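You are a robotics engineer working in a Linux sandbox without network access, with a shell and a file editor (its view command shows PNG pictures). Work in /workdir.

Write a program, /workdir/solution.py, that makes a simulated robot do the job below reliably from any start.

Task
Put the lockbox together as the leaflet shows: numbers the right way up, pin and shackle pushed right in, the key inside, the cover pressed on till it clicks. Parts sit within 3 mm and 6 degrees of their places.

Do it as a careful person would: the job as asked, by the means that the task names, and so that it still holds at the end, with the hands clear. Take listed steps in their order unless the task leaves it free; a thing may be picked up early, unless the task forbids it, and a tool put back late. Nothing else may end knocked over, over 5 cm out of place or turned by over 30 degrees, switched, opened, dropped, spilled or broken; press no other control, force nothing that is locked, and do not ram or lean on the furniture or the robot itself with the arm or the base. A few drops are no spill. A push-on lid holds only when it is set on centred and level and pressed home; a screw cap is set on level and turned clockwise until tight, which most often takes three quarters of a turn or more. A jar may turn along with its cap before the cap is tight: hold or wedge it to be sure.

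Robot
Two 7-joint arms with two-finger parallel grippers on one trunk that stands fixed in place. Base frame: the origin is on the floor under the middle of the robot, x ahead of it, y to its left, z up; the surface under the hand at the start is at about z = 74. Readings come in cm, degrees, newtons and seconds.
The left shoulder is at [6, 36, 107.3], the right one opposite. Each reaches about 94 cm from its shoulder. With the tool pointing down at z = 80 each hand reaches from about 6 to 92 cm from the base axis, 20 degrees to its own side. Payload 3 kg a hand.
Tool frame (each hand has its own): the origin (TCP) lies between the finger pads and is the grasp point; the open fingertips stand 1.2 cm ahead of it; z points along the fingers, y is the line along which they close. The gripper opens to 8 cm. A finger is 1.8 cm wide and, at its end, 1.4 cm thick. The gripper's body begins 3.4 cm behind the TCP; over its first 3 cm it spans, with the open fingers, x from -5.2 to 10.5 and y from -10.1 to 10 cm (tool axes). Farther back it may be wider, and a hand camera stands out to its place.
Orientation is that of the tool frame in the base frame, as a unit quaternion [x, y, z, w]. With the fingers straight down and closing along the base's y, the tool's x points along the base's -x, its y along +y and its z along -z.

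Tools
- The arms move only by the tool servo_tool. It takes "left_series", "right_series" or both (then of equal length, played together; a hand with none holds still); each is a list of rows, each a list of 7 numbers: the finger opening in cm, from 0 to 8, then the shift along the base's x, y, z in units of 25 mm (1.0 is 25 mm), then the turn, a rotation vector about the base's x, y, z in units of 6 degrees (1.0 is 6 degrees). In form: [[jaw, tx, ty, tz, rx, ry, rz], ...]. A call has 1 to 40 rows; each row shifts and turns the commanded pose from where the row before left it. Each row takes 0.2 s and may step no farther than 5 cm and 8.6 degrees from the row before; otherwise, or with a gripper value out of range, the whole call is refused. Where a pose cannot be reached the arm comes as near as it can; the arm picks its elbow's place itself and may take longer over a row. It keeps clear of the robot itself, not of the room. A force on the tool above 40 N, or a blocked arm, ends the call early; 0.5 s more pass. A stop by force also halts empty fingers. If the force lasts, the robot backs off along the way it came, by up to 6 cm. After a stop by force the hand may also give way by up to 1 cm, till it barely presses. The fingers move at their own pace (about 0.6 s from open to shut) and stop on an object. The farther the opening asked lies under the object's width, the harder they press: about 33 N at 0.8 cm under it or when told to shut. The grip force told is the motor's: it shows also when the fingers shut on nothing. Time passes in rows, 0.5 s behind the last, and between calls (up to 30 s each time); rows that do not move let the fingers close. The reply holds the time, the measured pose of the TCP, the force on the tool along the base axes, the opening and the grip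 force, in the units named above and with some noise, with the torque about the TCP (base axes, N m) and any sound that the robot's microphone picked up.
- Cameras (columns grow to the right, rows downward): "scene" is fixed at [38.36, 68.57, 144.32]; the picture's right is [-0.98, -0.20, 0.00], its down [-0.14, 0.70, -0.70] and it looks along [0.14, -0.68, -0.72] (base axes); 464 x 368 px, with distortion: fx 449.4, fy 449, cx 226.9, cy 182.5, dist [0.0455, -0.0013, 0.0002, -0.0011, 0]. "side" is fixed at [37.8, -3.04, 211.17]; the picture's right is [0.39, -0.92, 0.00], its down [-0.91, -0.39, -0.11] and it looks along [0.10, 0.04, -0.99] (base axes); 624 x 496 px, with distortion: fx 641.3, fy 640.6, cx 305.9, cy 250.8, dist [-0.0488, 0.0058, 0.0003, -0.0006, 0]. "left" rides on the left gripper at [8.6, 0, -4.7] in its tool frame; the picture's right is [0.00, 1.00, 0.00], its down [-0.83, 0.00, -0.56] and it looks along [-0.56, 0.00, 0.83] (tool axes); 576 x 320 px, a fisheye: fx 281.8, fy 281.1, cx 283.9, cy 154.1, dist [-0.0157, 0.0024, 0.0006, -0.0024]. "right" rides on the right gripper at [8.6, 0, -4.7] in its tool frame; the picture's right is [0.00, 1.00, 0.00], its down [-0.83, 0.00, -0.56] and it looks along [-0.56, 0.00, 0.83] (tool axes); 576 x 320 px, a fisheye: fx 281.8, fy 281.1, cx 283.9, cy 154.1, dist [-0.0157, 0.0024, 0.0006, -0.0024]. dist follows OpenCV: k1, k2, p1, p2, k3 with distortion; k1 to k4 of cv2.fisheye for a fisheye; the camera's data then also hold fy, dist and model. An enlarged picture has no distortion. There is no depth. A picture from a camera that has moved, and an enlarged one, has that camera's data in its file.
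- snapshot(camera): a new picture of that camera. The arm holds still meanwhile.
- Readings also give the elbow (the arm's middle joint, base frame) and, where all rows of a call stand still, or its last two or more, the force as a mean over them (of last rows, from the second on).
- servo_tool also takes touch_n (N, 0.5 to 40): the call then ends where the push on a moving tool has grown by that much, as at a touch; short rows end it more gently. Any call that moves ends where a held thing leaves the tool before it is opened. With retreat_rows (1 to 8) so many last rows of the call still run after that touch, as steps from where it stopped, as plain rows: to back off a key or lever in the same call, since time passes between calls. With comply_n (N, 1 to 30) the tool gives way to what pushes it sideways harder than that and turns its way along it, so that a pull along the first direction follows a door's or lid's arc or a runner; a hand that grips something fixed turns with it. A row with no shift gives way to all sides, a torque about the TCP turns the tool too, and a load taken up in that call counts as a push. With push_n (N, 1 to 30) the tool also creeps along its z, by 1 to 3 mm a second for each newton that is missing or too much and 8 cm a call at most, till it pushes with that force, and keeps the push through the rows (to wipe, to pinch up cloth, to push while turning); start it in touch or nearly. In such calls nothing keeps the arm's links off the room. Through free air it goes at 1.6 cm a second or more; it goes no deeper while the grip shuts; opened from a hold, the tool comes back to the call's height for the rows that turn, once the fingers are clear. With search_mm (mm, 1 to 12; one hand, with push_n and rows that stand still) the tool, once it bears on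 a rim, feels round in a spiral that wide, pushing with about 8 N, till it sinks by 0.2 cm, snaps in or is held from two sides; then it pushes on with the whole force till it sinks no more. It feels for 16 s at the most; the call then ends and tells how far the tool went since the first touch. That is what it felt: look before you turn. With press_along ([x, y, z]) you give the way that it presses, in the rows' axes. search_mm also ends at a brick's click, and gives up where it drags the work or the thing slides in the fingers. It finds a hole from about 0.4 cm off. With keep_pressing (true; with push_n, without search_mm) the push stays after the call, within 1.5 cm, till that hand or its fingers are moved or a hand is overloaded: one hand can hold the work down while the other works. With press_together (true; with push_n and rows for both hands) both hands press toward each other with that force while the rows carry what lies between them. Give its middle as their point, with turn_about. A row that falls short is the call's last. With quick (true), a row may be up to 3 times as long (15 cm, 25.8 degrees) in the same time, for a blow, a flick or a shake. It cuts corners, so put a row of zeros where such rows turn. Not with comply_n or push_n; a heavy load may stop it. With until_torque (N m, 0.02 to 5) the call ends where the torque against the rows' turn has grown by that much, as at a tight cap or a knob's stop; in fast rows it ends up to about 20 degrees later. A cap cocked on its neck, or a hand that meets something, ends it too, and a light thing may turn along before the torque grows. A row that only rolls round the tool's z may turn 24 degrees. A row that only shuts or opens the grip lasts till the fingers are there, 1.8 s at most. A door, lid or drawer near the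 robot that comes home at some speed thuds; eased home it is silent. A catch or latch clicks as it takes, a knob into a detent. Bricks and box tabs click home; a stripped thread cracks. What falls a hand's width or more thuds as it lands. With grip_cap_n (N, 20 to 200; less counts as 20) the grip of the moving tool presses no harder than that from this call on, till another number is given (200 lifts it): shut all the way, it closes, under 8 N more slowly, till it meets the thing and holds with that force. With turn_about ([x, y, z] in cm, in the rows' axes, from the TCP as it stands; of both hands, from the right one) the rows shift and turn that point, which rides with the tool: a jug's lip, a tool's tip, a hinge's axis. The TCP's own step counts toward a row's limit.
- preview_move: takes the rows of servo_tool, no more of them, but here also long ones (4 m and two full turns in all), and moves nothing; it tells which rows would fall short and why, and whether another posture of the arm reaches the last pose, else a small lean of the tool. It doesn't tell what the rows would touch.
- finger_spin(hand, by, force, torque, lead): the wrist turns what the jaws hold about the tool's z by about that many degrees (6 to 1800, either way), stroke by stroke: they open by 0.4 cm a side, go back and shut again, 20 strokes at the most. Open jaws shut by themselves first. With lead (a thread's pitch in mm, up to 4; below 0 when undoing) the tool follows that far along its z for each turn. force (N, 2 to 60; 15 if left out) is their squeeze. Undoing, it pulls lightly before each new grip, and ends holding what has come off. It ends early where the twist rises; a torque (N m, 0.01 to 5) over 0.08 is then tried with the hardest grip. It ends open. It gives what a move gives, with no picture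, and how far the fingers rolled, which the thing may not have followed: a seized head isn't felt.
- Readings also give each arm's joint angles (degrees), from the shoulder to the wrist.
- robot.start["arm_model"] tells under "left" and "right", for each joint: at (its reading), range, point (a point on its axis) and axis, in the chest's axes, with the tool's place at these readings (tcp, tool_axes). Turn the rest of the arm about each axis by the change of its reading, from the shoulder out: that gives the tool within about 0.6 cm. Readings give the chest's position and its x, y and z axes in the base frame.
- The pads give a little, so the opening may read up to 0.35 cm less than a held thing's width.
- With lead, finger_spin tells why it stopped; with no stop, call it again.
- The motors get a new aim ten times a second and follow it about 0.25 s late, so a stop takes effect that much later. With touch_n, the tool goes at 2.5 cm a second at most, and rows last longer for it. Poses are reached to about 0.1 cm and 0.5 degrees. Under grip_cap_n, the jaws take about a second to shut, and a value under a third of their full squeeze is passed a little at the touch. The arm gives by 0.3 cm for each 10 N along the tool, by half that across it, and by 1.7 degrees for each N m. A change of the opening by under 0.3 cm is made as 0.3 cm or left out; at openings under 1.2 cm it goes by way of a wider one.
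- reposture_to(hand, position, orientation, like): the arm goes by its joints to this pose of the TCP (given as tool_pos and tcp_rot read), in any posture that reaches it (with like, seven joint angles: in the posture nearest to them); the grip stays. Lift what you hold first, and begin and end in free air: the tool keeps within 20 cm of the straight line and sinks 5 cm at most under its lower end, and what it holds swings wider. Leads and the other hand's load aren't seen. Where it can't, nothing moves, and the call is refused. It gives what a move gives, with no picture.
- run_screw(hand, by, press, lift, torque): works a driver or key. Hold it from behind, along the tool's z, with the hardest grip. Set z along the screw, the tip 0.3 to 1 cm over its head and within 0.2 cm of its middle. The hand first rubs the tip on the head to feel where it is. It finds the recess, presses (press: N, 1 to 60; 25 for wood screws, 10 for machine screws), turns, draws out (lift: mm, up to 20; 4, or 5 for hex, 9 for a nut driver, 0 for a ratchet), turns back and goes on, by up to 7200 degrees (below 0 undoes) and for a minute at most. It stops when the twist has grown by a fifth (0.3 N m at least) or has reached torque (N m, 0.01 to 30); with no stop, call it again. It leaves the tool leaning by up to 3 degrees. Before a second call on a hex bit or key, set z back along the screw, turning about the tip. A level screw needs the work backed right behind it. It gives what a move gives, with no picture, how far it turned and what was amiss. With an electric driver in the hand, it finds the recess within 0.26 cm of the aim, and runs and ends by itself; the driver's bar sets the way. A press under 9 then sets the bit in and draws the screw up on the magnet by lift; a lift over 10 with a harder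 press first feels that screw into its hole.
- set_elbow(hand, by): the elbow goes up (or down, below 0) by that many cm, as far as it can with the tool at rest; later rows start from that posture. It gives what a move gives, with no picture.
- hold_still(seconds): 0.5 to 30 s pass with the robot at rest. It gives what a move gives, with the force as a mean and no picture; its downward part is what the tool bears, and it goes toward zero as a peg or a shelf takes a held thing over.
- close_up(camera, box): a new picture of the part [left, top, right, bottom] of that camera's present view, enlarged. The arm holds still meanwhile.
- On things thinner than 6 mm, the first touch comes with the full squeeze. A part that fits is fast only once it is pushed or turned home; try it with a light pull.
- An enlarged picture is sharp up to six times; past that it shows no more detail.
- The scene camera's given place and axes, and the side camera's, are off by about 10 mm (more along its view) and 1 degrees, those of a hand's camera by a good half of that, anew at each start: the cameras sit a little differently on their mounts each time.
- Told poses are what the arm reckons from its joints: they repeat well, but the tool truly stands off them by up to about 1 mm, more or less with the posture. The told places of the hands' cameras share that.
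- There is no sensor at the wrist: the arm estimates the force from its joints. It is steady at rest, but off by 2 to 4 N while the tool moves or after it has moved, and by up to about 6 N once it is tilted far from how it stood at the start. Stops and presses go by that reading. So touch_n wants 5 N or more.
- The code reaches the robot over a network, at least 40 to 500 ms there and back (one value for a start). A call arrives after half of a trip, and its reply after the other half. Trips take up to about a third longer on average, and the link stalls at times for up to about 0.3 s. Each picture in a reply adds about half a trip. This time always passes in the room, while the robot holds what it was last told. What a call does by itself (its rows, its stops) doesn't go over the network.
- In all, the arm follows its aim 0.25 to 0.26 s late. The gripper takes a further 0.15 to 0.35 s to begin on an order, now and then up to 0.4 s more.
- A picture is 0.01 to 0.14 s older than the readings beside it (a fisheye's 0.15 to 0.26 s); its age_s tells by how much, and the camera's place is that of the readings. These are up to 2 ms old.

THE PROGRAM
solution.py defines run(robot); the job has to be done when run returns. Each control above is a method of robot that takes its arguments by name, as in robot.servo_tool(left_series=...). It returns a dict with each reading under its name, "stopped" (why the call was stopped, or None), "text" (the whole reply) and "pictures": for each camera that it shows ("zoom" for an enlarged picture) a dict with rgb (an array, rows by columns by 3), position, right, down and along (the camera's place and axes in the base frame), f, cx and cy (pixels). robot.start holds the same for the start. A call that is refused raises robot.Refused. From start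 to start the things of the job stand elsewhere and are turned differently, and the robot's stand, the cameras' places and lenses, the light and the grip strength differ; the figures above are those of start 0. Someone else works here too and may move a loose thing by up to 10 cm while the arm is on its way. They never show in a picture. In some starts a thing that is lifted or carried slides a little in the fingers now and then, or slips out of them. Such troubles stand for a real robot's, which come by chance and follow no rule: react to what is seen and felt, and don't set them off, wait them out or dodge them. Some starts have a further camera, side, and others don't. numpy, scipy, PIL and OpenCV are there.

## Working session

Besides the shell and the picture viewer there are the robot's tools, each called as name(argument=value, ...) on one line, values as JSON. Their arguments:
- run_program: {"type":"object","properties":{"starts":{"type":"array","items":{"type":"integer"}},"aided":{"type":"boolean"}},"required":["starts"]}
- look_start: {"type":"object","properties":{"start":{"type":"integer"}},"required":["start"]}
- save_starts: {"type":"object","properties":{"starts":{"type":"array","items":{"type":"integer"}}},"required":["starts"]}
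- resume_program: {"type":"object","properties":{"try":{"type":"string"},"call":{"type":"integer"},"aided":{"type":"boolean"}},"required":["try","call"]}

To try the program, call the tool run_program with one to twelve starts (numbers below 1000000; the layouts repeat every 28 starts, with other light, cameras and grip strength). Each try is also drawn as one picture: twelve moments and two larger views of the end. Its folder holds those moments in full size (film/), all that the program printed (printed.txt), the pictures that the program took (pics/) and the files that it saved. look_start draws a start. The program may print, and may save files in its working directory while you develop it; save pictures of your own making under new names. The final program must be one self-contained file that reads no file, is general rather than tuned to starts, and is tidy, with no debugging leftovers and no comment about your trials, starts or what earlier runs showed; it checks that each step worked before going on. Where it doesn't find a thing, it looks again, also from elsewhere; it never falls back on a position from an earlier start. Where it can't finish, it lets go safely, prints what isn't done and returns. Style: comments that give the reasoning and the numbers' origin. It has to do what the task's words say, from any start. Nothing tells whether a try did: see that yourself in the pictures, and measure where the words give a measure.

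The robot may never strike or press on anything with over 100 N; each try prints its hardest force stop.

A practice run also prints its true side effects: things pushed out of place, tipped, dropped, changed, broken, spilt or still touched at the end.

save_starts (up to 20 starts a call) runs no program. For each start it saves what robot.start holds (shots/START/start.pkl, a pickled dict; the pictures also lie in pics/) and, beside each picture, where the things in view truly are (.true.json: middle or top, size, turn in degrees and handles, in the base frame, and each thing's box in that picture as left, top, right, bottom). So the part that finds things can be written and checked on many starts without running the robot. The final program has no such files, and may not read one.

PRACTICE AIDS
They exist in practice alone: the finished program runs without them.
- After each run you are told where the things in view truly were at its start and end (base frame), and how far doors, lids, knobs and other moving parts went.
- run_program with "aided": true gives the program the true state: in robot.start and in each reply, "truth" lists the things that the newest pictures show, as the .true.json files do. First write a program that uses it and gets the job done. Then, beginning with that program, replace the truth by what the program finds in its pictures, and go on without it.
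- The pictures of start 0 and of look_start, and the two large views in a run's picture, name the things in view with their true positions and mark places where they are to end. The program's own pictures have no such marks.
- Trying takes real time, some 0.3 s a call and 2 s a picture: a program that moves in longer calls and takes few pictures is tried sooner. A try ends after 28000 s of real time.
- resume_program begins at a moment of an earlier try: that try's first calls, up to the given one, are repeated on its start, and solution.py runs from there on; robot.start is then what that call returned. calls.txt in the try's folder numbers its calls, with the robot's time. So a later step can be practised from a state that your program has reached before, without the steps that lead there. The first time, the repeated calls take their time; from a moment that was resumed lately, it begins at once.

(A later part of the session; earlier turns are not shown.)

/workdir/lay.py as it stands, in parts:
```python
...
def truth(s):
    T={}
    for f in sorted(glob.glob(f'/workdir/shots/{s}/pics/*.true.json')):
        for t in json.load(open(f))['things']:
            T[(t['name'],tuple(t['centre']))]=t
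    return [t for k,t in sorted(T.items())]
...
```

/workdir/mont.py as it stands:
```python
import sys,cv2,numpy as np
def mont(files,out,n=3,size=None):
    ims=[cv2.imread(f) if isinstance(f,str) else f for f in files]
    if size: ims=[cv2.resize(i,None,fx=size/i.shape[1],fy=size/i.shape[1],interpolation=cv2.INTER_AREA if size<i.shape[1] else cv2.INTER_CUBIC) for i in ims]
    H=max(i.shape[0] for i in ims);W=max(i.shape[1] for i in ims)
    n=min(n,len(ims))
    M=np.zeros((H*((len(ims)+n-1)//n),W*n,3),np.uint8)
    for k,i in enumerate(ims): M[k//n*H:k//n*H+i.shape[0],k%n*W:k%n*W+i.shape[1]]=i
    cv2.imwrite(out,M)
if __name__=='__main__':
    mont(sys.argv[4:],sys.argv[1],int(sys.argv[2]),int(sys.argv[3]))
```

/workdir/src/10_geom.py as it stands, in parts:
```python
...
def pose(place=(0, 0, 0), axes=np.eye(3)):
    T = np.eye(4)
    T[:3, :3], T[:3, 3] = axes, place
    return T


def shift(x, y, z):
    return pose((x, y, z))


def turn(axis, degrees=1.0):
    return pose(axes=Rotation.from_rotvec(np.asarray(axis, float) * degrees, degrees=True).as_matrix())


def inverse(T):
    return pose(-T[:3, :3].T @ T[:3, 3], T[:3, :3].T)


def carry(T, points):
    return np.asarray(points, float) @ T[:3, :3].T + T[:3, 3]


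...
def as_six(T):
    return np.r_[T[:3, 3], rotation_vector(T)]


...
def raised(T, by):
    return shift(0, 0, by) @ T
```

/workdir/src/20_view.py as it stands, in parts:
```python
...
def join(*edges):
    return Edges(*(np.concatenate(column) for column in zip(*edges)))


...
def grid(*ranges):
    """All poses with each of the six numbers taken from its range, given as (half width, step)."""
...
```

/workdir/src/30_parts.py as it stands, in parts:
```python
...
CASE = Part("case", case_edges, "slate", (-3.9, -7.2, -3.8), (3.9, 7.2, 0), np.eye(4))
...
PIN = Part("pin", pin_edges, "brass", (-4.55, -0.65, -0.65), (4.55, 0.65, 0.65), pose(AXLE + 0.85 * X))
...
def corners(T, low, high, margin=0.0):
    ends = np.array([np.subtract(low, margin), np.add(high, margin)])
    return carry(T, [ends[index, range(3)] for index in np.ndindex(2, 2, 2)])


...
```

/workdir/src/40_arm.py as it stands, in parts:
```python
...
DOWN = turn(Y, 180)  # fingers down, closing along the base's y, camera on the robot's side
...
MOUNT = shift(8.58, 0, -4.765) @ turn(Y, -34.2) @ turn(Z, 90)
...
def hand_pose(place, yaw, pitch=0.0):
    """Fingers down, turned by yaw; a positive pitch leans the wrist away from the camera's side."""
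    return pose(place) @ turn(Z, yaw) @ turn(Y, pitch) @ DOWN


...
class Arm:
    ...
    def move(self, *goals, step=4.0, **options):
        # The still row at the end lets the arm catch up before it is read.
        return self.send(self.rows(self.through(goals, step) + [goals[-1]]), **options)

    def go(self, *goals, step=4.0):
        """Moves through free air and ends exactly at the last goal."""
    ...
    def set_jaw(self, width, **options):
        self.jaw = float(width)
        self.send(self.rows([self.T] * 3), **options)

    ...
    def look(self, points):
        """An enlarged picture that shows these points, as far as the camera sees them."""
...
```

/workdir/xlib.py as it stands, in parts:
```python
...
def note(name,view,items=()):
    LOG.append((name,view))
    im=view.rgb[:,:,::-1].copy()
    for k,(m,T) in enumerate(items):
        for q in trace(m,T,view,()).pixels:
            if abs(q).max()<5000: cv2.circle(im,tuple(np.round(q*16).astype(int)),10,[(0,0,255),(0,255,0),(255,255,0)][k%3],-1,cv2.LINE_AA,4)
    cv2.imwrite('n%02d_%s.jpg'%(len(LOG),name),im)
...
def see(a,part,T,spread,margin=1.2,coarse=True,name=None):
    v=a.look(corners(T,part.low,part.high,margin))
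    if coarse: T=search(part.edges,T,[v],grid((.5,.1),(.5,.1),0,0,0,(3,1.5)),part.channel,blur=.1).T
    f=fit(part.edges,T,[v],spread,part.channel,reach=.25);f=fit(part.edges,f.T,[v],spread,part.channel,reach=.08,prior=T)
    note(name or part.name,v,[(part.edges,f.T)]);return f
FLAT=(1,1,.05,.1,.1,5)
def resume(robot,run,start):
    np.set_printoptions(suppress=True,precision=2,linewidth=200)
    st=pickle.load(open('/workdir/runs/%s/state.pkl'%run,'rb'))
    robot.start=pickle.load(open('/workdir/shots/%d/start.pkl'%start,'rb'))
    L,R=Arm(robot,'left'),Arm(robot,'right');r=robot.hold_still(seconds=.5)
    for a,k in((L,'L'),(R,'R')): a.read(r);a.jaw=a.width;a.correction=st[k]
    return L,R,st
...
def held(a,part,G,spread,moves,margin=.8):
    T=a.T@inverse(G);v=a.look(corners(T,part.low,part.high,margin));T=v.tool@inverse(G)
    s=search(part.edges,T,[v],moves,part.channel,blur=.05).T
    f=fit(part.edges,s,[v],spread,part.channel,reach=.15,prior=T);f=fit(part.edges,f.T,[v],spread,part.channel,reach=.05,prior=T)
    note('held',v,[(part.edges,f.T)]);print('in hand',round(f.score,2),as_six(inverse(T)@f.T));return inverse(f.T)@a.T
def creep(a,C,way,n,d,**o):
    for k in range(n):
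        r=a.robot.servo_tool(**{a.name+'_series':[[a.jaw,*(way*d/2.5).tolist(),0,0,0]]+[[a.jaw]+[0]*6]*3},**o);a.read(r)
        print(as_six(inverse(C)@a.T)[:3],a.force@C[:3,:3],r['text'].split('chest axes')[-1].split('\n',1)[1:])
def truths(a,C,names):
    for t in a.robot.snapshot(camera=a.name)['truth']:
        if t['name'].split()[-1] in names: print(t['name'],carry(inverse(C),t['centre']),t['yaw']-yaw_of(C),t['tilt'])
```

```bash
cd /workdir; cat src/0*.py; cat src/30_parts.py src/40_arm.py
```

```text
# ---------------------------------------------------------------------------
# The parts' shapes (cm), measured in enlarged pictures. In the finished box all their frames
# lie as the case's does: x toward the pin's head, y toward the shackle, z up.
# ---------------------------------------------------------------------------

# edges: eye -> Edges, in the part's frame. low, high: the box round it. home: its place in the case.
Part = namedtuple("Part", "name edges channel low high home")

AXLE = np.array([0.0, 0.2, -0.89])  # on the line of the pin; the case's origin is the middle of its top
CRADLES = (-1.8, 0.0, 1.8)
LEG = 2.21  # the shackle's legs and their holes lie this far from the middle


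def case_edges(eye):
    """The outline (without the feet), and the rims of key pocket, wheel compartment and slot."""
    return join(box_outline((-3.9, -7.2, -3.63), (3.9, 7.2, 0), eye), opening(-3.2, 3.2, -6.7, -3.51, 0),
                opening(-3.29, 3.29, -3.0, 3.4, 0), opening(-3.29, 3.29, 3.93, 5.2, 0))


def wheel_edges(eye):
    """The white band's borders, and the black faces' outlines."""
    near = np.sign(eye[0])
    found = []
    for side in (1, -1):
        border = ring(side * 0.49, 1.595, 60)
        found.append(select(border._replace(inward=border.inward * 0 + side * X), facing(border, eye) > 0.25))
    front, back = ring(near * 0.595, 1.545, 60), ring(-near * 0.595, 1.545, 60)
    if abs(unit(eye)[0]) > 0.1:
        found.append(select(front, facing(front, eye) < -0.15))
    return join(*found, select(back, facing(back, eye) > 0.25))


def pin_edges(eye):
    found = [rod_outline(np.linspace(-4.0, 2.3, 25)[:, None] * X, X, 0.233, eye),
             rod_outline(np.linspace(3.2, 4.35, 8)[:, None] * X, X, 0.62, eye),
             Edges(np.tile(-4.48 * X, (3, 1)), np.tile(unit(np.cross(X, eye)), (3, 1)), np.tile(X, (3, 1)))]
    for x, side in ((3.07, -1), (4.54, 1)):
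        rim = ring(x, 0.62, 32)
        outline = facing(rim, eye) * np.sign(side * (x - eye[0])) > 0.2
        found.append(select(rim._replace(inward=rim.inward * 0 - side * X), outline))
    return join(*found)


def shackle_edges(eye):
    """The legs and the knobs at their ends. The bow mirrors the table and hardly shows."""
    found = []
    for x in (LEG, -LEG):
        found.append(rod_outline(x * X + np.linspace(-3.2, 1.35, 20)[:, None] * Y, Y, 0.39, eye))
        knob = np.array([x, -4.25, 0])
        sight = unit(eye - knob)
        ahead = unit(sight * sight[1] - Y)
        angle = np.radians(np.linspace(-80, 80, 9))[:, None]
        out = np.cos(angle) * ahead + np.sin(angle) * np.cross(ahead, sight)
        found.append(Edges(knob + 0.39 * out, np.cross(sight, out), -out))
    return join(*found)


def key_edges(eye):
    """The outline of the red head: a square with round corners, 0.86 cm high under its bevels."""
    found = []
    for quarter in range(4):
        side = join(line((1.26, -0.65, 0), (1.26, 0.65, 0), -X, 0.15),
                    placed(shift(0.65, 0.65, 0) @ turn(Y, -90), select(ring(0, 0.61, 16), slice(13, 16))))
        found.append(placed(shift(-1.56, 0, 0) @ turn(Z, 90 * quarter), side))
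    head = join(*found)
    return head._replace(points=head.points - 0.43 * np.sign(facing(head, eye))[:, None] * Z)


def cover_edges(eye):
    """The plate, its three windows and the straight strokes of the word KEYS."""
    top = 0.35
    found = [box_outline((-3.89, -7.2, 0), (3.89, 7.2, top), eye)]
    for x in CRADLES:
        # Of a window's wall that the eye sees, it is the lower edge that stands out.
        for side in (1, -1):
            wall = x + side * 0.76
            z = top * (side * (eye[0] - wall) > 0)
            found.append(line((wall, -1.34, z), (wall, 1.73, z), side * X))
        z = top * (eye[1] > 1.73)
        found.append(line((x - 0.76, 1.73, z), (x + 0.76, 1.73, z), Y))
    for a, b, inward in (((-2.14, -5.82), (-2.14, -4.65), -X), ((-0.96, -5.82), (-0.96, -4.65), -X),
                         ((-0.96, -5.82), (-0.04, -5.82), -Y), ((-0.96, -4.65), (-0.04, -4.65), Y),
                         ((0.44, -5.82), (0.44, -5.35), -X), ((0.75, -5.82), (0.75, -5.35), X)):
        found.append(line((*a, top), (*b, top), inward, 0.11))
    return join(*found)


CASE = Part("case", case_edges, "slate", (-3.9, -7.2, -3.8), (3.9, 7.2, 0), np.eye(4))
WHEEL = Part("wheel", wheel_edges, "grey", (-0.6, -1.55, -1.55), (0.6, 1.55, 1.55), pose(AXLE))
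PIN = Part("pin", pin_edges, "brass", (-4.55, -0.65, -0.65), (4.55, 0.65, 0.65), pose(AXLE + 0.85 * X))
SHACKLE = Part("shackle", shackle_edges, "steel", (-2.65, -4.65, -0.4), (2.65, 4.5, 0.4), shift(0, 8.36, -1.82))
KEY = Part("key", key_edges, "red", (-2.8, -1.3, -0.5), (2.8, 1.3, 0.5), shift(0, -5.1, -1.25))
COVER = Part("cover", cover_edges, "slate", (-3.9, -7.2, -1.5), (3.9, 7.2, 1.55), np.eye(4))


def corners(T, low, high, margin=0.0):
    ends = np.array([np.subtract(low, margin), np.add(high, margin)])
    return carry(T, [ends[index, range(3)] for index in np.ndindex(2, 2, 2)])


def pad_edges(width):
    """The black finger pads' edges on the camera's side, in the tool's frame."""
    found = []
    for side in (1, -1):
        def corner(x, y, z):
            return x, side * (width / 2 + y), z
        found += [line(corner(0.93, 0.2, 0.957), corner(0.93, 0.935, 0.957), -Z, 0.06),
                  line(corner(0.93, 0.935, 0.957), corner(0.93, 0.935, -0.595), -side * Y, 0.1),
                  line(corner(0.93, 0.805, -0.595), corner(-0.76, 0.805, -0.595), -side * Y, 0.1),
                  line(corner(-0.76, 0.805, -0.595), corner(-0.76, 0.2, -0.595), X, 0.06)]
    return lambda eye: join(*found)


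# ---------------------------------------------------------------------------
# One arm and its camera
# ---------------------------------------------------------------------------

DOWN = turn(Y, 180)  # fingers down, closing along the base's y, camera on the robot's side
# The camera in the tool's frame, as the robot tells it; it truly sits some millimetres off.
MOUNT = shift(8.58, 0, -4.765) @ turn(Y, -34.2) @ turn(Z, 90)
TIP = 1.2  # the fingertips stand this far ahead of the TCP
ROW_CM, ROW_DEGREES, MOST_ROWS = 2.5, 6.0, 40  # units and length of a servo_tool call


class Trouble(Exception):
    """A step did not go as it should."""


def hand_pose(place, yaw, pitch=0.0):
    """Fingers down, turned by yaw; a positive pitch leans the wrist away from the camera's side."""
    return pose(place) @ turn(Z, yaw) @ turn(Y, pitch) @ DOWN


def lean_and_yaw(T):
    """Splits a tool's orientation into a lean from the vertical and a turn about it."""
    axis = np.cross(-Z, T[:3, 2])
    lean = unit(axis) * math.degrees(math.atan2(np.linalg.norm(axis), -T[2, 2]))
    return lean, yaw_of(turn(lean, -1) @ T @ DOWN)


class Arm:
    def __init__(self, robot, name):
        self.robot, self.name = robot, name
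        self.side = 1 if name == "left" else -1
        start = robot.start
        self.shoulder = np.add(start["chest position"], start["arm_model"][name]["point"][0])
        self.lens = start["pictures"][name]
        self.correction = np.eye(4)  # from the camera's told pose to its true one
        # The camera's told pose has more digits than the tool's, so it is the one that counts,
        # and the tool's readings are set off to agree with it.
        self.offset = np.zeros(3)
        self.read(start)
        self.offset = (View(self.lens).camera @ inverse(MOUNT))[:3, 3] - self.T[:3, 3]
        self.read(start)
        self.jaw = float(np.clip(self.width, 0, 8))

    def read(self, reply):
        mine = {key[len(self.name) + 1:]: v for key, v in reply.items() if key.startswith(self.name + "_")}
        self.T = pose(mine["tool_pos"] + self.offset, Rotation.from_quat(mine["tcp_rot"]).as_matrix())
        self.width, self.force = mine["width"], np.array(mine["force"])
        self.reply = reply

    # --- moving

    def wind(self, T):
        """About where the last joint stands at a pose; it goes from -119 to 209 on this scale."""
        x, y = T[:2, 3] - self.shoulder[:2]
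        return (self.side * (math.degrees(math.atan2(y, x)) - lean_and_yaw(T)[1]) + 135) % 360 - 135

    def stretch(self, T):
        """Distance from the shoulder to the wrist, which lies 21 cm behind the TCP and 8.8 cm aside."""
        flange = T[:3, 3] - 21 * T[:3, 2] - self.shoulder
        return np.linalg.norm(flange - 8.8 * unit(flange - T[:3, 2] * (flange @ T[:3, 2])))

    def comfortable(self, T):
        # Upper arm and forearm are 71.9 cm long together.
        return -107 < self.wind(T) < 197 and 24 < self.stretch(T) < 70.5

    def path(self, A, B, step):
        """Poses along the straight way from A to B, turning the way that the last joint allows."""
        (lean_a, yaw_a), (lean_b, yaw_b) = lean_and_yaw(A), lean_and_yaw(B)
        rough = self.side * (self.wind(A) - self.wind(B))
        spin = (yaw_b - yaw_a - rough + 180) % 360 - 180 + rough
        count = max(1, math.ceil(gap(A, B)[0] / step),
                    math.ceil((abs(spin) + np.linalg.norm(lean_b - lean_a)) / min(8.0, 4 * step)))
        return [pose(A[:3, 3] + s * (B[:3, 3] - A[:3, 3])) @ turn(lean_a + s * (lean_b - lean_a))
                @ turn(Z, yaw_a + s * spin) @ DOWN for s in np.arange(1, count + 1) / count]

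    def through(self, goals, step):
        poses = [self.T]
        for goal in goals:
            poses += self.path(poses[-1], goal, step)
        return poses

    def rows(self, poses):
        return [[self.jaw, *((B[:3, 3] - A[:3, 3]) / ROW_CM).tolist(),
                 *(rotation_vector(B @ inverse(A)) / ROW_DEGREES).tolist()]
                for A, B in zip(poses, poses[1:])]

    def reaches(self, *goals):
        """Whether the robot expects to get through these poses, the other arm standing as it does."""
        poses = self.through(goals, 4.0)
        poses = poses[:-1:math.ceil(len(poses) / (MOST_ROWS - 1))] + poses[-1:]
        try:
            return "fall short" not in self.robot.preview_move(**{self.name + "_series": self.rows(poses)})["text"]
        except self.robot.Refused:
            return False

    def send(self, rows, **options):
        """Runs the rows and tells why they were stopped, if they were."""
        for first in range(0, len(rows), MOST_ROWS):
            series = {self.name + "_series": rows[first:first + MOST_ROWS]}
            self.read(self.robot.servo_tool(**series, **options))
            if self.reply["stopped"]:
                break
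        return self.reply["stopped"]

    def move(self, *goals, step=4.0, **options):
        # The still row at the end lets the arm catch up before it is read.
        return self.send(self.rows(self.through(goals, step) + [goals[-1]]), **options)

    def go(self, *goals, step=4.0):
        """Moves through free air and ends exactly at the last goal."""
        stopped = self.move(*goals, step=step)
        for _ in range(2):
            distance, angle = gap(self.T, goals[-1])
            if stopped or (distance < 0.05 and angle < 0.3):
                break
            stopped = self.move(goals[-1], step=min(step, 1.0))
        if stopped or gap(self.T, goals[-1])[0] > 0.5:
            raise Trouble(f"the {self.name} hand didn't get where it was sent ({stopped or 'out of reach'})")

    def set_jaw(self, width, **options):
        self.jaw = float(width)
        self.send(self.rows([self.T] * 3), **options)

    # --- looking

    def look(self, points):
        """An enlarged picture that shows these points, as far as the camera sees them."""
        seen = carry(inverse(self.T @ MOUNT @ self.correction), points)
        off_axis = np.arctan2(np.linalg.norm(seen[:, :2], axis=1), seen[:, 2])
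        pixels = unit(seen[:, :2]) * off_axis[:, None] * self.lens["f"] + (self.lens["cx"], self.lens["cy"])
        size = np.array(self.lens["rgb"].shape[1::-1])
        # An enlargement is sharp up to six times, so a smaller box gains nothing.
        half = np.clip(np.ptp(pixels, axis=0) / 2, size[0] / 12, 170)
        half = np.minimum(half, size / 2)
        middle = np.clip((pixels.min(0) + pixels.max(0)) / 2, half, size - half)
        return self.look_in(np.r_[middle - half, middle + half])

    def look_in(self, box):
        reply = self.robot.close_up(camera=self.name, box=[int(v) for v in box])
        view = View(reply["pictures"]["zoom"], self.correction)
        view.tool = view.told @ inverse(MOUNT)
        self.T = view.tool
        return view

    def calibrate(self):
        """Finds the camera's true place in the hand from the finger pads, seen at two openings."""
        views, models, pads = [], [], None
        for width in (8.0, 2.5):
            self.set_jaw(width)
            for side in (1, -1):
                view = self.look(corners(self.T @ shift(0, side * (width / 2 + 0.6), 0), -np.ones(3), np.ones(3), 0.7))
                view.camera = MOUNT
                views.append(view)
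                models.append(pad_edges(self.width))
        rough = search(models, np.eye(4), views, grid((1.8, 0.15), (1.5, 0.15), (1.8, 0.15), 0, 0, 0), blur=0.12).T
        pads = fit(models, rough, views, (1, 1, 1, 0.6, 0.6, 0.6), reach=0.15)
        pads = fit(models, pads.T, views, (1, 1, 1, 0.6, 0.6, 0.6), reach=0.05, prior=rough)
        self.correction = inverse(pads.T @ MOUNT) @ MOUNT
        return pads.score

    def aimed(self, target, distance, yaw, pitch=0.0):
        """The tool's pose that has the target in the middle of the picture."""
        T = hand_pose((0, 0, 0), yaw, pitch)
        return pose(target - carry(T @ MOUNT, Z * distance)) @ Tcat: 'src/0*.py': No such file or directory
```

```bash
cd /workdir; cat xlib.py exp_b.py exp.py dev.py lay.py build.sh
```

```text
import pickle
LOG=[]
def note(name,view,items=()):
    LOG.append((name,view))
    im=view.rgb[:,:,::-1].copy()
    for k,(m,T) in enumerate(items):
        for q in trace(m,T,view,()).pixels:
            if abs(q).max()<5000: cv2.circle(im,tuple(np.round(q*16).astype(int)),10,[(0,0,255),(0,255,0),(255,255,0)][k%3],-1,cv2.LINE_AA,4)
    cv2.imwrite('n%02d_%s.jpg'%(len(LOG),name),im)
def rep(tag,a):
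    r=a.reply;t=r['text']
    snd=[l for l in t.split('\n') if 'sound' in l.lower() or 'click' in l.lower()]
    print(tag,'F',a.force,'w',a.width,'grip',r[a.name+'_finger_force'],'stop',r['stopped'],snd)
def see(a,part,T,spread,margin=1.2,coarse=True,name=None):
    v=a.look(corners(T,part.low,part.high,margin))
    if coarse: T=search(part.edges,T,[v],grid((.5,.1),(.5,.1),0,0,0,(3,1.5)),part.channel,blur=.1).T
    f=fit(part.edges,T,[v],spread,part.channel,reach=.25);f=fit(part.edges,f.T,[v],spread,part.channel,reach=.08,prior=T)
    note(name or part.name,v,[(part.edges,f.T)]);return f
FLAT=(1,1,.05,.1,.1,5)
def resume(robot,run,start):
    np.set_printoptions(suppress=True,precision=2,linewidth=200)
    st=pickle.load(open('/workdir/runs/%s/state.pkl'%run,'rb'))
    robot.start=pickle.load(open('/workdir/shots/%d/start.pkl'%start,'rb'))
    L,R=Arm(robot,'left'),Arm(robot,'right');r=robot.hold_still(seconds=.5)
    for a,k in((L,'L'),(R,'R')): a.read(r);a.jaw=a.width;a.correction=st[k]
    return L,R,st
def push(a,way,n,d,tag='push',**o):
    for k in range(n):
        s=a.send([[a.jaw,*(way*d/2.5).tolist(),0,0,0]]+[[a.jaw,0,0,0,0,0,0]]*2,**o);rep('%s %s'%(tag,a.T[:3,3]),a)
        if s: break
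def held(a,part,G,spread,moves,margin=.8):
    T=a.T@inverse(G);v=a.look(corners(T,part.low,part.high,margin));T=v.tool@inverse(G)
    s=search(part.edges,T,[v],moves,part.channel,blur=.05).T
    f=fit(part.edges,s,[v],spread,part.channel,reach=.15,prior=T);f=fit(part.edges,f.T,[v],spread,part.channel,reach=.05,prior=T)
    note('held',v,[(part.edges,f.T)]);print('in hand',round(f.score,2),as_six(inverse(T)@f.T));return inverse(f.T)@a.T
def creep(a,C,way,n,d,**o):
    for k in range(n):
        r=a.robot.servo_tool(**{a.name+'_series':[[a.jaw,*(way*d/2.5).tolist(),0,0,0]]+[[a.jaw]+[0]*6]*3},**o);a.read(r)
        print(as_six(inverse(C)@a.T)[:3],a.force@C[:3,:3],r['text'].split('chest axes')[-1].split('\n',1)[1:])
def truths(a,C,names):
    for t in a.robot.snapshot(camera=a.name)['truth']:
        if t['name'].split()[-1] in names: print(t['name'],carry(inverse(C),t['centre']),t['yaw']-yaw_of(C),t['tilt'])
def run(robot):
    np.set_printoptions(suppress=True,precision=2,linewidth=200)
    L,R=Arm(robot,'left'),Arm(robot,'right')
    th={}
    for t in robot.start['truth']: th.setdefault(t['name'],[]).append(pose(t['centre'])@turn(Z,t['yaw']))
    def rest(a): a.go(hand_pose((32,46*a.side,104),0))
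    for a in(L,R): rest(a);print('cal',a.calibrate())
    C=raised(th['lockbox case'][0],1.9)
    # case
    a=R;a.set_jaw(8)
    S=pose((SITE[0],SITE[1],77.8))@turn(Z,-135)
    G=[g for g in(shift(0,.3,-1.2)@turn(Z,y)@DOWN for y in(90,-90)) if a.comfortable(C@g) and a.comfortable(S@g)][0]
    a.go(raised(C@G,10));f=see(a,CASE,C,FLAT);C=f.T;print('case',f.score,as_six(C))
    a.go(raised(C@G,3.2));f=see(a,CASE,C,FLAT,coarse=False);C=f.T;print('case',f.score,as_six(C))
    a.go(raised(C@G,3));rep('over',a);a.move(C@G,step=.3,touch_n=6);rep('down',a);print(as_six(inverse(C@G)@a.T));a.set_jaw(6.5);rep('grip',a)
    a.move(raised(C@G,6),step=1.);a.read(robot.hold_still(seconds=1));rep('lift',a)
    f=see(a,CASE,a.T@inverse(G),(1,1,1,5,5,5),coarse=False);print('in hand',f.score,as_six(G@inverse(a.T)@f.T))
    a.go(raised(S@G,6),step=2.)
    f=see(a,CASE,a.T@inverse(G),(1,1,1,5,5,5),coarse=False);print('in hand',f.score,as_six(G@inverse(a.T)@f.T))
    a.go(raised(S@G,.5),step=1.5);rep('hang',a);a.move(raised(S@G,-.3),step=.2,touch_n=6);rep('set',a);print(as_six(inverse(S@G)@a.T));a.set_jaw(8);a.move(raised(a.T,3),step=.5);a.go(raised(S@G,10))
    f=see(a,CASE,S,FLAT);C=f.T;print('case',f.score,as_six(inverse(S)@C))
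    # wheels
    for k,W in enumerate(th['number wheel']):
        W[2,3]=75.55
        a.set_jaw(4.6);H=C@shift(CRADLES[k],0,0)@WHEEL.home
        opts=[shift(0,0,.65)@turn(Z,y)@DOWN for y in(180,0)]
        G=[g for g in opts if a.comfortable(W@g) and a.comfortable(H@g)][0]
        a.go(raised(W@G,8));f=see(a,WHEEL,W,FLAT);W=f.T;print('wheel',f.score)
        a.go(raised(W@G,2.5));a.go(W@G,step=1.2);a.set_jaw(2.2);rep('grip',a);a.go(raised(W@G,8),step=2.5)
        a.go(raised(H@G,5))
        f=see(a,WHEEL,a.T@inverse(G),(.3,.1,.3,.01,5,2),coarse=False);print('in hand',f.score,as_six(G@inverse(a.T)@f.T));G2=inverse(f.T)@a.T
        f=see(a,CASE,C,FLAT,coarse=False);print('case',f.score,as_six(inverse(C)@f.T));C=f.T;H=C@shift(CRADLES[k],0,0)@WHEEL.home
        a.go(raised(H@G2,1.8),step=1.5);rep('above',a);a.move(raised(H@G2,.05),step=.3,touch_n=6);rep('in',a);print(as_six(inverse(H)@a.T@inverse(G2)))
        a.set_jaw(3.3);rep('open',a);a.move(raised(a.T,2),step=.5);rep('out',a);a.go(raised(H@G,8))
        f=see(a,WHEEL,H,(.3,.3,.3,.01,5,5),coarse=False,margin=3);print('seated',f.score,as_six(inverse(H)@f.T))
    f=see(a,CASE,C,FLAT,coarse=False);print('case',f.score,as_six(inverse(C)@f.T));C=f.T
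    pickle.dump(dict(C=C,L=L.correction,R=R.correction,th=th,off=(L.offset,R.offset)),open('state.pkl','wb'))
SITE=(37,3)
def run(robot):
    L,R,st=resume(robot,'013_start13',13);C=st['C'];a=R
    P=pose((53.6,-36.8,74.43))@turn(Z,-8)@turn(Y,-3.3)
    G=shift(4.0,0,0)@turn(Y,3.3)@shift(0,0,.7)@DOWN
    a.set_jaw(3.5);a.go(raised(a.T,4));a.go(raised(P@G,9));f=see(a,PIN,P,(1,1,.05,.001,.3,5));P=f.T;print('pin',f.score,as_six(P))
    a.go(raised(P@G,2));a.go(P@G,step=.7);note('open',a.look(corners(P,PIN.low,PIN.high,.8)));a.set_jaw(0);note('shut',a.look(corners(P,PIN.low,PIN.high,.8)));a.go(raised(P@G,9),step=2)
    H=C@PIN.home
    a.go(raised(H@shift(4,0,0)@G,7))
    G2=held(a,PIN,G,(.3,.1,.02,.001,.05,2),grid((.5,.05),(.1,.05),0,0,0,(1,.5)))
    f=see(a,CASE,C,(1,1,.3,.1,.1,5));print('case',f.score,as_six(inverse(C)@f.T));C=f.T;H=C@PIN.home
    a.go(raised(H@shift(8.2,0,0)@G2,7));a.go(H@shift(8.1,0,0)@G2,step=1.)
    L.set_jaw(8);tgt=carry(C,(4.5,0,-1));L.go(L.aimed(tgt,33,yaw_of(C)+90,11));print(L.T[:3,3],L.reply['left_elbow'])
    for it in range(2):
        own=a.look(corners(a.T@inverse(G2),PIN.low,PIN.high,.8));P=a.T@inverse(G2)
        v=L.look(corners(C,(-4,-7.2,-4),(11,7.2,0)))
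        s=search(CASE.edges,C,[v],grid((.5,.1),(.5,.1),(.5,.1),0,0,0),'slate',blur=.1).T
        f=fit(CASE.edges,s,[v],(1,1,1,.3,.3,.3),'slate',reach=.2,prior=C);f=fit(CASE.edges,f.T,[v],(1,1,1,.3,.3,.3),'slate',reach=.08,prior=C);print('left case',f.score,as_six(inverse(C)@f.T))
        v.camera=C@inverse(f.T)@v.camera
        s=search(PIN.edges,P,[v,own],grid(0,0,(.3,.05),0,(3,.5),0),'brass',blur=.05).T
        g=fit(PIN.edges,s,[v,own],(.3,.1,.2,.001,5,2),'brass',reach=.1,prior=P);print('stereo',g.score,as_six(inverse(P)@g.T),'tip',carry(inverse(C)@g.T,(-4.5,0,0)))
        note('left',v,[(CASE.edges,C),(PIN.edges,g.T)]);note('own',own,[(PIN.edges,g.T)])
        G2=inverse(g.T)@a.T;a.go(H@shift(8.1,0,0)@G2,step=1.)
    for x in(6.5,5,3.5,2,1,.5):
        s=a.move(H@shift(x,0,0)@G2,step=.25,touch_n=6);print(as_six(inverse(H)@a.T@inverse(G2)),a.force@C[:3,:3],s and s[:18])
        if s: return
    a.set_jaw(3);a.move(shift(*C[:3,0]*2.5)@a.T,step=1);a.set_jaw(0)
    truths(a,C,('case','pin'))
    a.go(C@shift(7.2,.2,-.6)@DOWN)
    pickle.dump(dict(st,C=C,G2=G2),open('state.pkl','wb'))
    creep(a,C,-C[:3,0],10,.15)
    a.move(C@shift(7.4,.2,-.6)@DOWN,step=1);a.go(raised(a.T,6));truths(a,C,('case','pin'))
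import glob,pickle,sys,cv2,numpy as np
np.set_printoptions(suppress=True,linewidth=200,precision=3)
for _f in sorted(glob.glob('/workdir/src/[0-8]*.py')): exec(compile(open(_f).read(),_f,'exec'))
from mont import mont
from lay import truth
def draw(view,items,gain=1.0,screens=()):
    im=np.clip(view.rgb[:,:,::-1].astype(float)*gain,0,255).astype(np.uint8).copy()
    for k,(model,T) in enumerate(items):
        for q in trace(model,T,view,screens).pixels:
            if abs(q).max()<5000: cv2.circle(im,tuple(np.round(q*16).astype(int)),10,[(0,0,255),(0,255,0),(255,255,0),(255,0,255)][k%4],-1,cv2.LINE_AA,4)
    return im
def load(run):
    log,things=pickle.load(open(f'/workdir/runs/{run}/log.pkl','rb'))
    out=[]
    for n,p,w,h in log:
        p=dict(p);p['rgb']=cv2.imdecode(p['rgb'],1);out.append((n,p,w,h))
    return out,things
from scipy.optimize import least_squares
def tru(t,z=None):
    c=np.array(t['centre'],float)
    if z is not None:c[2]=z
    return pose(c)@turn(Z,t['yaw'])
def dimfit(make,d0,groups,spread,channel='grey',reaches=(8,5,3,3),dw=None,verbose=True,screens=()):
    """make(d,k)->model for view k ; groups: list of [T,views]; refines d and T"""
    d=np.array(d0,float);dw=np.ones(len(d))*2 if dw is None else np.array(dw,float);spread=np.array(spread,float)
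    T0=[g[0] for g in groups]
    for r in reaches:
        n=len(d);H=np.diag(dw**2)*1.0;b=-H@(d-d0);parts=[];allm=[]
        for gi,g in enumerate(groups):
            T,views=g[:2];J=[];M=[];W=[]
            for v in views:
                t=trace(make(d,v),T,v,());o,sl,ins=find_edges(v,channel,t,r);ok=ins&(sl>.012)
                cols=[]
                for k in range(n+6):
                    e=np.zeros(n+6);e[k]=1e-4
                    ed=make(d+e[:n],v)(carry(inverse(T),v.eye))
                    if len(ed.points)!=len(t.points): cols.append(np.zeros(len(o)));continue
                    cols.append(((v.project(carry(T@as_pose(e[n:]),ed.points))-t.pixels)*t.normals).sum(1)/1e-4)
                J.append(np.array(cols).T[ok]);M.append(o[ok]);W.append(np.minimum(sl[ok]/.036,1))
            J=np.concatenate(J);M=np.concatenate(M);W=np.concatenate(W)/(1+(M/(r/3))**2)**2/4
            A=J.T@(J*W[:,None]);c=J.T@(M*W);S=np.diag(1/spread**2);A[n:,n:]+=S;c[n:]-=S@as_six(inverse(T0[gi])@T)
            K=A[:n,n:]@np.linalg.inv(A[n:,n:]);H+=A[:n,:n]-K@A[n:,:n];b+=c[:n]-K@c[n:];parts.append((A,c));allm.append(M)
        dd=np.linalg.solve(H,b);d=d+dd
        for g,(A,c) in zip(groups,parts): g[0]=g[0]@as_pose(np.linalg.solve(A[n:,n:],c[n:]-A[n:,:n]@dd))
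        if verbose: print(r,'d',d,'med',np.median(abs(np.concatenate(allm))).round(2))
    return d
RUNS=['009_start0','009_start1']+['010_start%d'%i for i in range(2,14)]
def groups(name,runs=RUNS):
    cal=pickle.load(open('/workdir/v/cal.pkl','rb'));out=[]
    for r in runs:
        log,th=load(r)
        for t in th:
            if t['name']!=name: continue
            C=np.array(t['centre']);vs=[]
            for n,p,w,h in log:
                if n==name:
                    v=View(p,cal[r,h]);v.run=r
                    if np.linalg.norm(carry(inverse(v.told),C)[:2])<2.5: vs.append(v)
            if vs: out.append([tru(t),vs,t,r])
    return out
def crop(im,view,T,rad):
    c=view.project(T[:3,3]);r=rad*view.f/np.linalg.norm(view.eye-T[:3,3]);k=200/r
    return cv2.warpAffine(im,np.array([[k,0,200-k*c[0]],[0,k,200-k*c[1]]]),(400,400),flags=cv2.INTER_CUBIC)
import json,glob,pickle
def truth(s):
    T={}
    for f in sorted(glob.glob(f'/workdir/shots/{s}/pics/*.true.json')):
        for t in json.load(open(f))['things']:
            T[(t['name'],tuple(t['centre']))]=t
    return [t for k,t in sorted(T.items())]
if __name__=='__main__':
  for s in range(28):
    T=truth(s)
    def f(n): return ' '.join('(%.0f,%.0f,%.1f y%d t%d)'%(*t['centre'],t['yaw'],t['tilt']) for t in T if t['name']==n)
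    print(s,'case',f('lockbox case'),'cover',f('lockbox cover'),'pin',f('axle pin'),'shk',f('steel shackle'),'leaf',f('leaflet'))
  print(set((t['name'],tuple(t['size'])) for s in range(28) for t in truth(s)))
#!/bin/bash
# usage: build.sh [extra files appended]
cd /workdir; cat src/[0-8]*.py "$@" > solution.py; python3 -m py_compile solution.py && wc -l solution.py
```

View /workdir/start0/pics/000_scene.png

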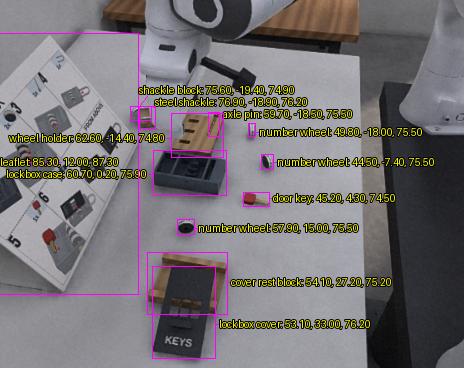

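```bash
cd /workdir; ls runs; python3 - <<'E'
from lay import truth
for s in range(28):
    T=truth(s)
    def f(n): return ' '.join('(%.0f,%.0f y%d)'%(*t['centre'][:2],t['yaw']) for t in T if t['name']==n)
    print(s,'C',f('lockbox case'),'V',f('lockbox cover'),'P',f('axle pin'),'S',f('steel shackle'),'W',f('number wheel'),'K',' '.join('(%.0f,%.0f)'%tuple(t['centre'][:2]) for t in T if 'key' in t['name']))
print(set((t['name'],tuple(t['size'])) for s in range(28) for t in truth(s)))
E
```

```text
003_start0
004_start0
005_start13
006_start9
008_start1
009_start0
009_start1
010_start10
010_start11
010_start12
010_start13
010_start2
010_start3
010_start4
010_start5
010_start6
010_start7
010_start8
010_start9
011_start13
012_start13
013_start13
014_start13
015_start13
016_start13
017_start13
018_start13
019_start13
020_start13
0 C (61,0 y89) V (53,33 y-178) P (60,-18 y-91) S (77,-19 y-68) W (44,-7 y-142) (50,-18 y-166) (58,15 y-71) K (45,4)
1 C (69,14 y99) V (52,30 y22) P (41,-12 y48) S (77,-5 y-77) W (63,4 y-151) (68,3 y-168) (71,-18 y58) K (55,24)
2 C (64,7 y-59) V (63,21 y79) P (55,-29 y93) S (70,-12 y-99) W (37,3 y-150) (42,-15 y178) (51,10 y-157) K (50,16)
3 C (78,7 y-64) V (70,28 y-1) P (47,-21 y31) S (82,-12 y-117) W (54,-7 y-175) (71,-26 y99) (72,17 y87) K (54,1)
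4 C (40,-6 y37) V (63,25 y8) P (53,-16 y-82) S (71,-8 y-91) W (44,-21 y-7) (54,-28 y116) (64,6 y-132) K (45,14)
5 C (63,17 y180) V (77,26 y-86) P (52,-30 y-78) S (88,-23 y-75) W (62,-28 y-144) (62,5 y179) (78,-9 y82) K (76,12)
6 C (75,13 y67) V (67,37 y157) P (64,-24 y126) S (77,-8 y-98) W (46,-13 y0) (60,22 y-146) (76,-19 y-80) K (55,28)
7 C (43,-2 y163) V (71,29 y78) P (61,-27 y-128) S (76,-8 y-71) W (42,-14 y43) (72,3 y101) (72,7 y86) K (59,15)
8 C (75,-4 y161) V (69,26 y123) P (68,-38 y156) S (87,-21 y-86) W (63,-10 y-122) (65,8 y150) (82,-32 y-41) K (73,9)
9 C (50,3 y-104) V (55,24 y-34) P (56,-30 y-13) S (74,-13 y-87) W (65,10 y-151) (68,-0 y130) (69,4 y138) K (55,17)
10 C (43,-19 y169) V (52,21 y-100) P (32,-28 y95) S (74,-15 y-92) W (50,-6 y-13) (51,-11 y-133) (58,-6 y-169) K (64,10)
11 C (59,10 y-26) V (78,31 y-45) P (47,-5 y-74) S (76,-11 y-96) W (69,4 y136) (74,6 y117) (79,-23 y48) K (60,24)
12 C (70,15 y-4) V (64,33 y50) P (57,-15 y-112) S (79,-8 y-61) W (52,14 y-4) (82,26 y152) (83,18 y180) K (51,33)
13 C (68,-3 y-90) V (53,20 y-108) P (54,-37 y-8) S (77,-22 y-75) W (56,-7 y60) (57,-2 y152) (59,-13 y133) K (50,0)
14 C (71,5 y-110) V (81,26 y-125) P (58,-20 y-125) S (85,-13 y-97) W (55,7 y-100) (78,-27 y180) (85,8 y78) K (67,20)
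15 C (44,-6 y-151) V (59,24 y65) P (46,-25 y-137) S (77,-21 y-96) W (66,-8 y153) (67,7 y-121) (79,-4 y-167) K (53,12)
16 C (72,8 y170) V (70,32 y155) P (58,-30 y33) S (81,-20 y-105) W (54,-14 y-17) (56,5 y96) (62,2 y159) K (62,9)
17 C (56,8 y-32) V (58,38 y178) P (31,-20 y37) S (71,-8 y-110) W (58,-29 y-159) (74,20 y-84) (77,-19 y-24) K (44,16)
18 C (73,0 y79) V (76,20 y-47) P (66,-33 y98) S (78,-13 y-91) W (51,5 y132) (53,-1 y142) (74,-22 y-106) K (58,7)
19 C (56,-2 y96) V (63,23 y-127) P (46,-19 y-64) S (74,-19 y-61) W (52,-12 y-168) (73,-0 y-71) (80,-4 y-86) K (45,15)
20 C (73,5 y-166) V (62,33 y45) P (68,-24 y-157) S (75,-10 y-90) W (48,-1 y132) (52,-25 y61) (56,10 y-30) K (58,20)
21 C (61,-7 y103) V (76,29 y85) P (64,-33 y-86) S (83,-15 y-57) W (50,-22 y152) (74,-4 y-120) (76,7 y-135) K (66,5)
22 C (75,15 y15) V (62,37 y-9) P (79,-22 y40) S (76,-4 y-121) W (49,-3 y136) (50,-16 y-145) (59,-27 y-116) K (62,10)
23 C (65,14 y-102) V (65,37 y46) P (64,-20 y16) S (76,-7 y-60) W (40,8 y-80) (45,-14 y-128) (52,18 y-99) K (41,28)
24 C (55,2 y129) V (80,20 y-160) P (72,-40 y166) S (79,-18 y-116) W (48,-25 y-91) (74,8 y-174) (79,-27 y169) K (77,-3)
25 C (75,-3 y-111) V (69,25 y3) P (60,-31 y-80) S (76,-25 y-73) W (47,-18 y-161) (52,-27 y-35) (67,-15 y-90) K (62,10)
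26 C (73,4 y-14) V (65,34 y166) P (45,-15 y161) S (73,-14 y-95) W (59,11 y-74) (60,3 y-104) (73,22 y-151) K (51,27)
27 C (71,12 y116) V (74,39 y96) P (62,-27 y157) S (73,-4 y-100) W (49,-18 y-60) (49,-10 y169) (71,-22 y-50) K (56,17)
{('lockbox case', (7.8, 14.4, 3.8)), ('shackle block', (7.2, 6.8, 1.8)), ('lockbox cover', (7.8, 14.4, 3.1)), ('wheel holder', (14.0, 9.6, 1.6)), ('cover rest block', (9.2, 12.0, 2.4)), ('door key', (5.6, 2.6, 1.0)), ('leaflet', (42.0, 19.3, 26.5)), ('steel shackle', (5.7, 9.0, 1.0)), ('axle pin', (9.1, 1.3, 1.3)), ('number wheel', (1.2, 3.1, 3.1))}
```

```bash
cd /workdir; sed -i 's/L.aimed(tgt,33,yaw_of(C)+90,11)/L.aimed(tgt,30,yaw_of(C)+80,-18)/' exp.py; ./build.sh xlib.py exp.py
```

```text
664 solution.py
```

resume_program(try="013_start13", call=126, aided=true)

```text
start 13: the program crashed; ended at 216 s after 35 calls; force stops 0; side effects: lockbox pin is still touched; picture: runs/021_start13/film.png
truly, at the start (base frame, cm): lockbox case middle [68.3, -3.0, 75.9], turned -90.0 degrees; number wheel middle [58.7, -12.7, 75.5], turned 133.0 degrees; number wheel middle [57.0, -2.3, 75.5], turned 152.0 degrees; number wheel middle [56.2, -7.4, 75.5], turned 60.0 degrees; axle pin middle [53.6, -36.8, 74.5], turned -8.0 degrees; steel shackle middle [77.2, -21.5, 76.2], turned -75.0 degrees; door key middle [49.9, 0.3, 74.5], turned -60.0 degrees; lockbox cover middle [53.0, 20.0, 76.5], turned -108.0 degrees; cover rest block middle [53.0, 20.0, 75.2], turned -108.0 degrees; wheel holder middle [56.0, -25.0, 74.8], turned -90.0 degrees; shackle block middle [76.0, -21.8, 74.9], turned -75.0 degrees; leaflet middle [94.2, 0.5, 87.3], turned -92.0 degrees
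truly, at the end (base frame, cm): lockbox case middle [37.3, 3.1, 75.9], turned -135.0 degrees; number wheel middle [38.6, 4.2, 76.8], turned -135.0 degrees; number wheel middle [37.4, 2.9, 76.9], turned -135.0 degrees; number wheel middle [36.1, 1.6, 76.8], turned -135.0 degrees; axle pin middle [31.4, -3.3, 77.0], turned -135.0 degrees; steel shackle middle [77.2, -21.5, 76.2], turned -75.0 degrees; door key middle [49.9, 0.3, 74.5], turned -60.0 degrees; lockbox cover middle [53.0, 20.0, 76.5], turned -108.0 degrees; wheel holder middle [56.0, -25.0, 74.8], turned -90.0 degrees; cover rest block middle [53.0, 20.0, 75.2], turned -108.0 degrees
pin 0.8554216867469879 [ 53.3  -36.87  74.4   -0.23  -3.28  -7.84]
in hand 0.89 [-0.02 -0.04 -0.    0.    0.    0.36]
case 0.9770114942528736 [-0.06 -0.03 -0.04  0.   -0.01  0.01]
Traceback (most recent call last):
  File "solution.py", line 645, in run
    L.set_jaw(8);tgt=carry(C,(4.5,0,-1));L.go(L.aimed(tgt,30,yaw_of(C)+80,-18));print(L.T[:3,3],L.reply['left_elbow'])
                                         ~~~~^^^^^^^^^^^^^^^^^^^^^^^^^^^^^^^^^^
  File "solution.py", line 544, in go
    raise Trouble(f"the {self.name} hand didn't get where it was sent ({stopped or 'out of reach'})")
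<run_path>.Trouble: the left hand didn't get where it was sent (out of reach)
```

```bash
cd /workdir; tail -4 runs/021_start13/calls.txt | cut -c1-400; ls runs/021_start13 runs/021_start13/film; python3 - <<'E'
from dev import *
C=pose((37.3,3.1,77.8))@turn(Z,-135)
tgt=carry(C,(4.5,0,-1))
T=hand_pose((0,0,0),-135+80,-18);T=pose(tgt-carry(T@MOUNT,Z*30))@T
print(T, (T@MOUNT)[:3,3], T[:3,3]-21*T[:3,2])
E
```

```text
158 211.1 s servo_tool
159 213.7 s servo_tool
160 214.8 s servo_tool
161 215.9 s servo_tool
runs/021_start13:
calls.txt
film
film.png
n01_pin.jpg
n02_open.jpg
n03_shut.jpg
n04_held.jpg
n05_case.jpg
pics
printed.txt
solution.py

runs/021_start13/film:
00_164s.png
01_164s.png
02_177s.png
03_177s.png
04_187s.png
05_187s.png
06_200s.png
07_200s.png
08_211s.png
09_211s.png
10_216s.png
11_216s.png
[[-0.546  0.819  0.177 26.047]
 [ 0.779  0.574 -0.253 11.445]
 [-0.309  0.    -0.951 93.307]
 [ 0.     0.     0.     1.   ]] [20.522 19.336 95.187] [ 22.324  16.761 113.279]
```

View /workdir/runs/021_start13/film.png

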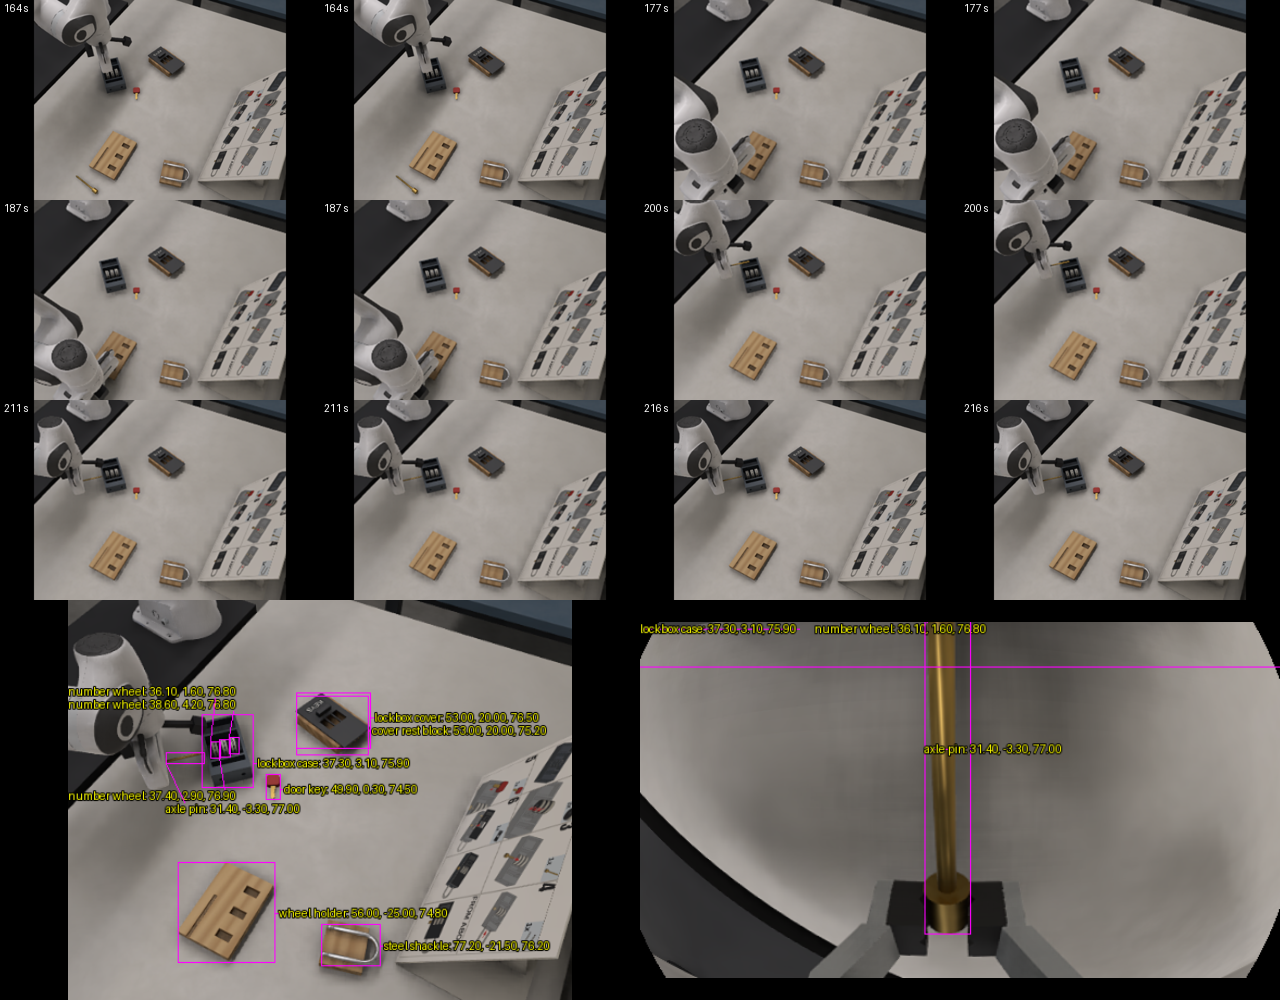

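```bash
cd /workdir; cat > exp.py <<'E'
def run(robot):
    L,R,st=resume(robot,'013_start13',13);C=st['C'];a=R
    P=pose((53.6,-36.8,74.43))@turn(Z,-8)@turn(Y,-3.3)
    G=shift(3.7,0,0)@turn(Y,3.3)@shift(0,0,.7)@DOWN
    a.set_jaw(3.5);a.go(raised(a.T,4));a.go(raised(P@G,9));f=see(a,PIN,P,(1,1,.05,.001,.3,5));P=f.T;print('pin',f.score,as_six(P))
    a.go(raised(P@G,2));a.go(P@G,step=.7)
    def hh(tag):
        print(tag,end=' ');return held(a,PIN,G,(.3,.1,.3,.001,3,2),grid((.5,.05),(.1,.05),0,0,0,(1,.5)))
    hh('open');a.set_jaw(0);hh('shut');a.go(raised(P@G,1),step=.5);hh('lift1');a.go(raised(P@G,9),step=2);hh('lift9')
    H=C@PIN.home
    a.go(raised(H@shift(4,0,0)@G,7),step=2.5);hh('site')
    G2=held(a,PIN,G,(.3,.1,.02,.001,.05,2),grid((.5,.05),(.1,.05),0,0,0,(1,.5)))
    f=see(a,CASE,C,(1,1,.3,.1,.1,5));print('case',f.score,as_six(inverse(C)@f.T));C=f.T;H=C@PIN.home
    a.go(raised(H@shift(8.2,0,0)@G2,7));a.go(H@shift(8.1,0,0)@G2,step=1.);hh('front');truths(a,C,('case','pin'))
    for dz in(0,.2,-.2,.4):
        a.go(H@shift(8.1,0,dz)@G2,step=.5)
        s=a.move(H@shift(6.6,0,dz)@G2,step=.15,touch_n=5);print(dz,as_six(inverse(H)@a.T@inverse(G2)),a.force@C[:3,:3],s and s[:18])
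        if not s: break
        a.move(shift(*C[:3,0]*.6)@a.T,step=.5)
    note('in',a.look(corners(a.T@inverse(G2),PIN.low,PIN.high,1.5)))
    for x in(5,3.5,2,1):
        s=a.move(H@shift(x,0,dz)@G2,step=.25,touch_n=6);print(as_six(inverse(H)@a.T@inverse(G2)),a.force@C[:3,:3],s and s[:18])
        if s: return
    a.set_jaw(3);a.move(shift(*C[:3,0]*2.8)@a.T,step=1);a.set_jaw(0)
    truths(a,C,('case','pin'))
    a.go(C@shift(7.5,.2,-.6)@DOWN)
    creep(a,C,-C[:3,0],12,.15)
    a.move(C@shift(7.4,.2,-.6)@DOWN,step=1);a.go(raised(a.T,9));truths(a,C,('case','pin'))
    f=see(a,CASE,C,FLAT);print('case',f.score,as_six(inverse(C)@f.T));C=f.T
    f=see(a,PIN,C@PIN.home,(1,.1,.1,.001,.3,1));print('pin',f.score,as_six(inverse(C)@f.T))
    pickle.dump(dict(st,C=C,G2=G2),open('state.pkl','wb'))
E
./build.sh xlib.py exp.py
```

```text
664 solution.py
```

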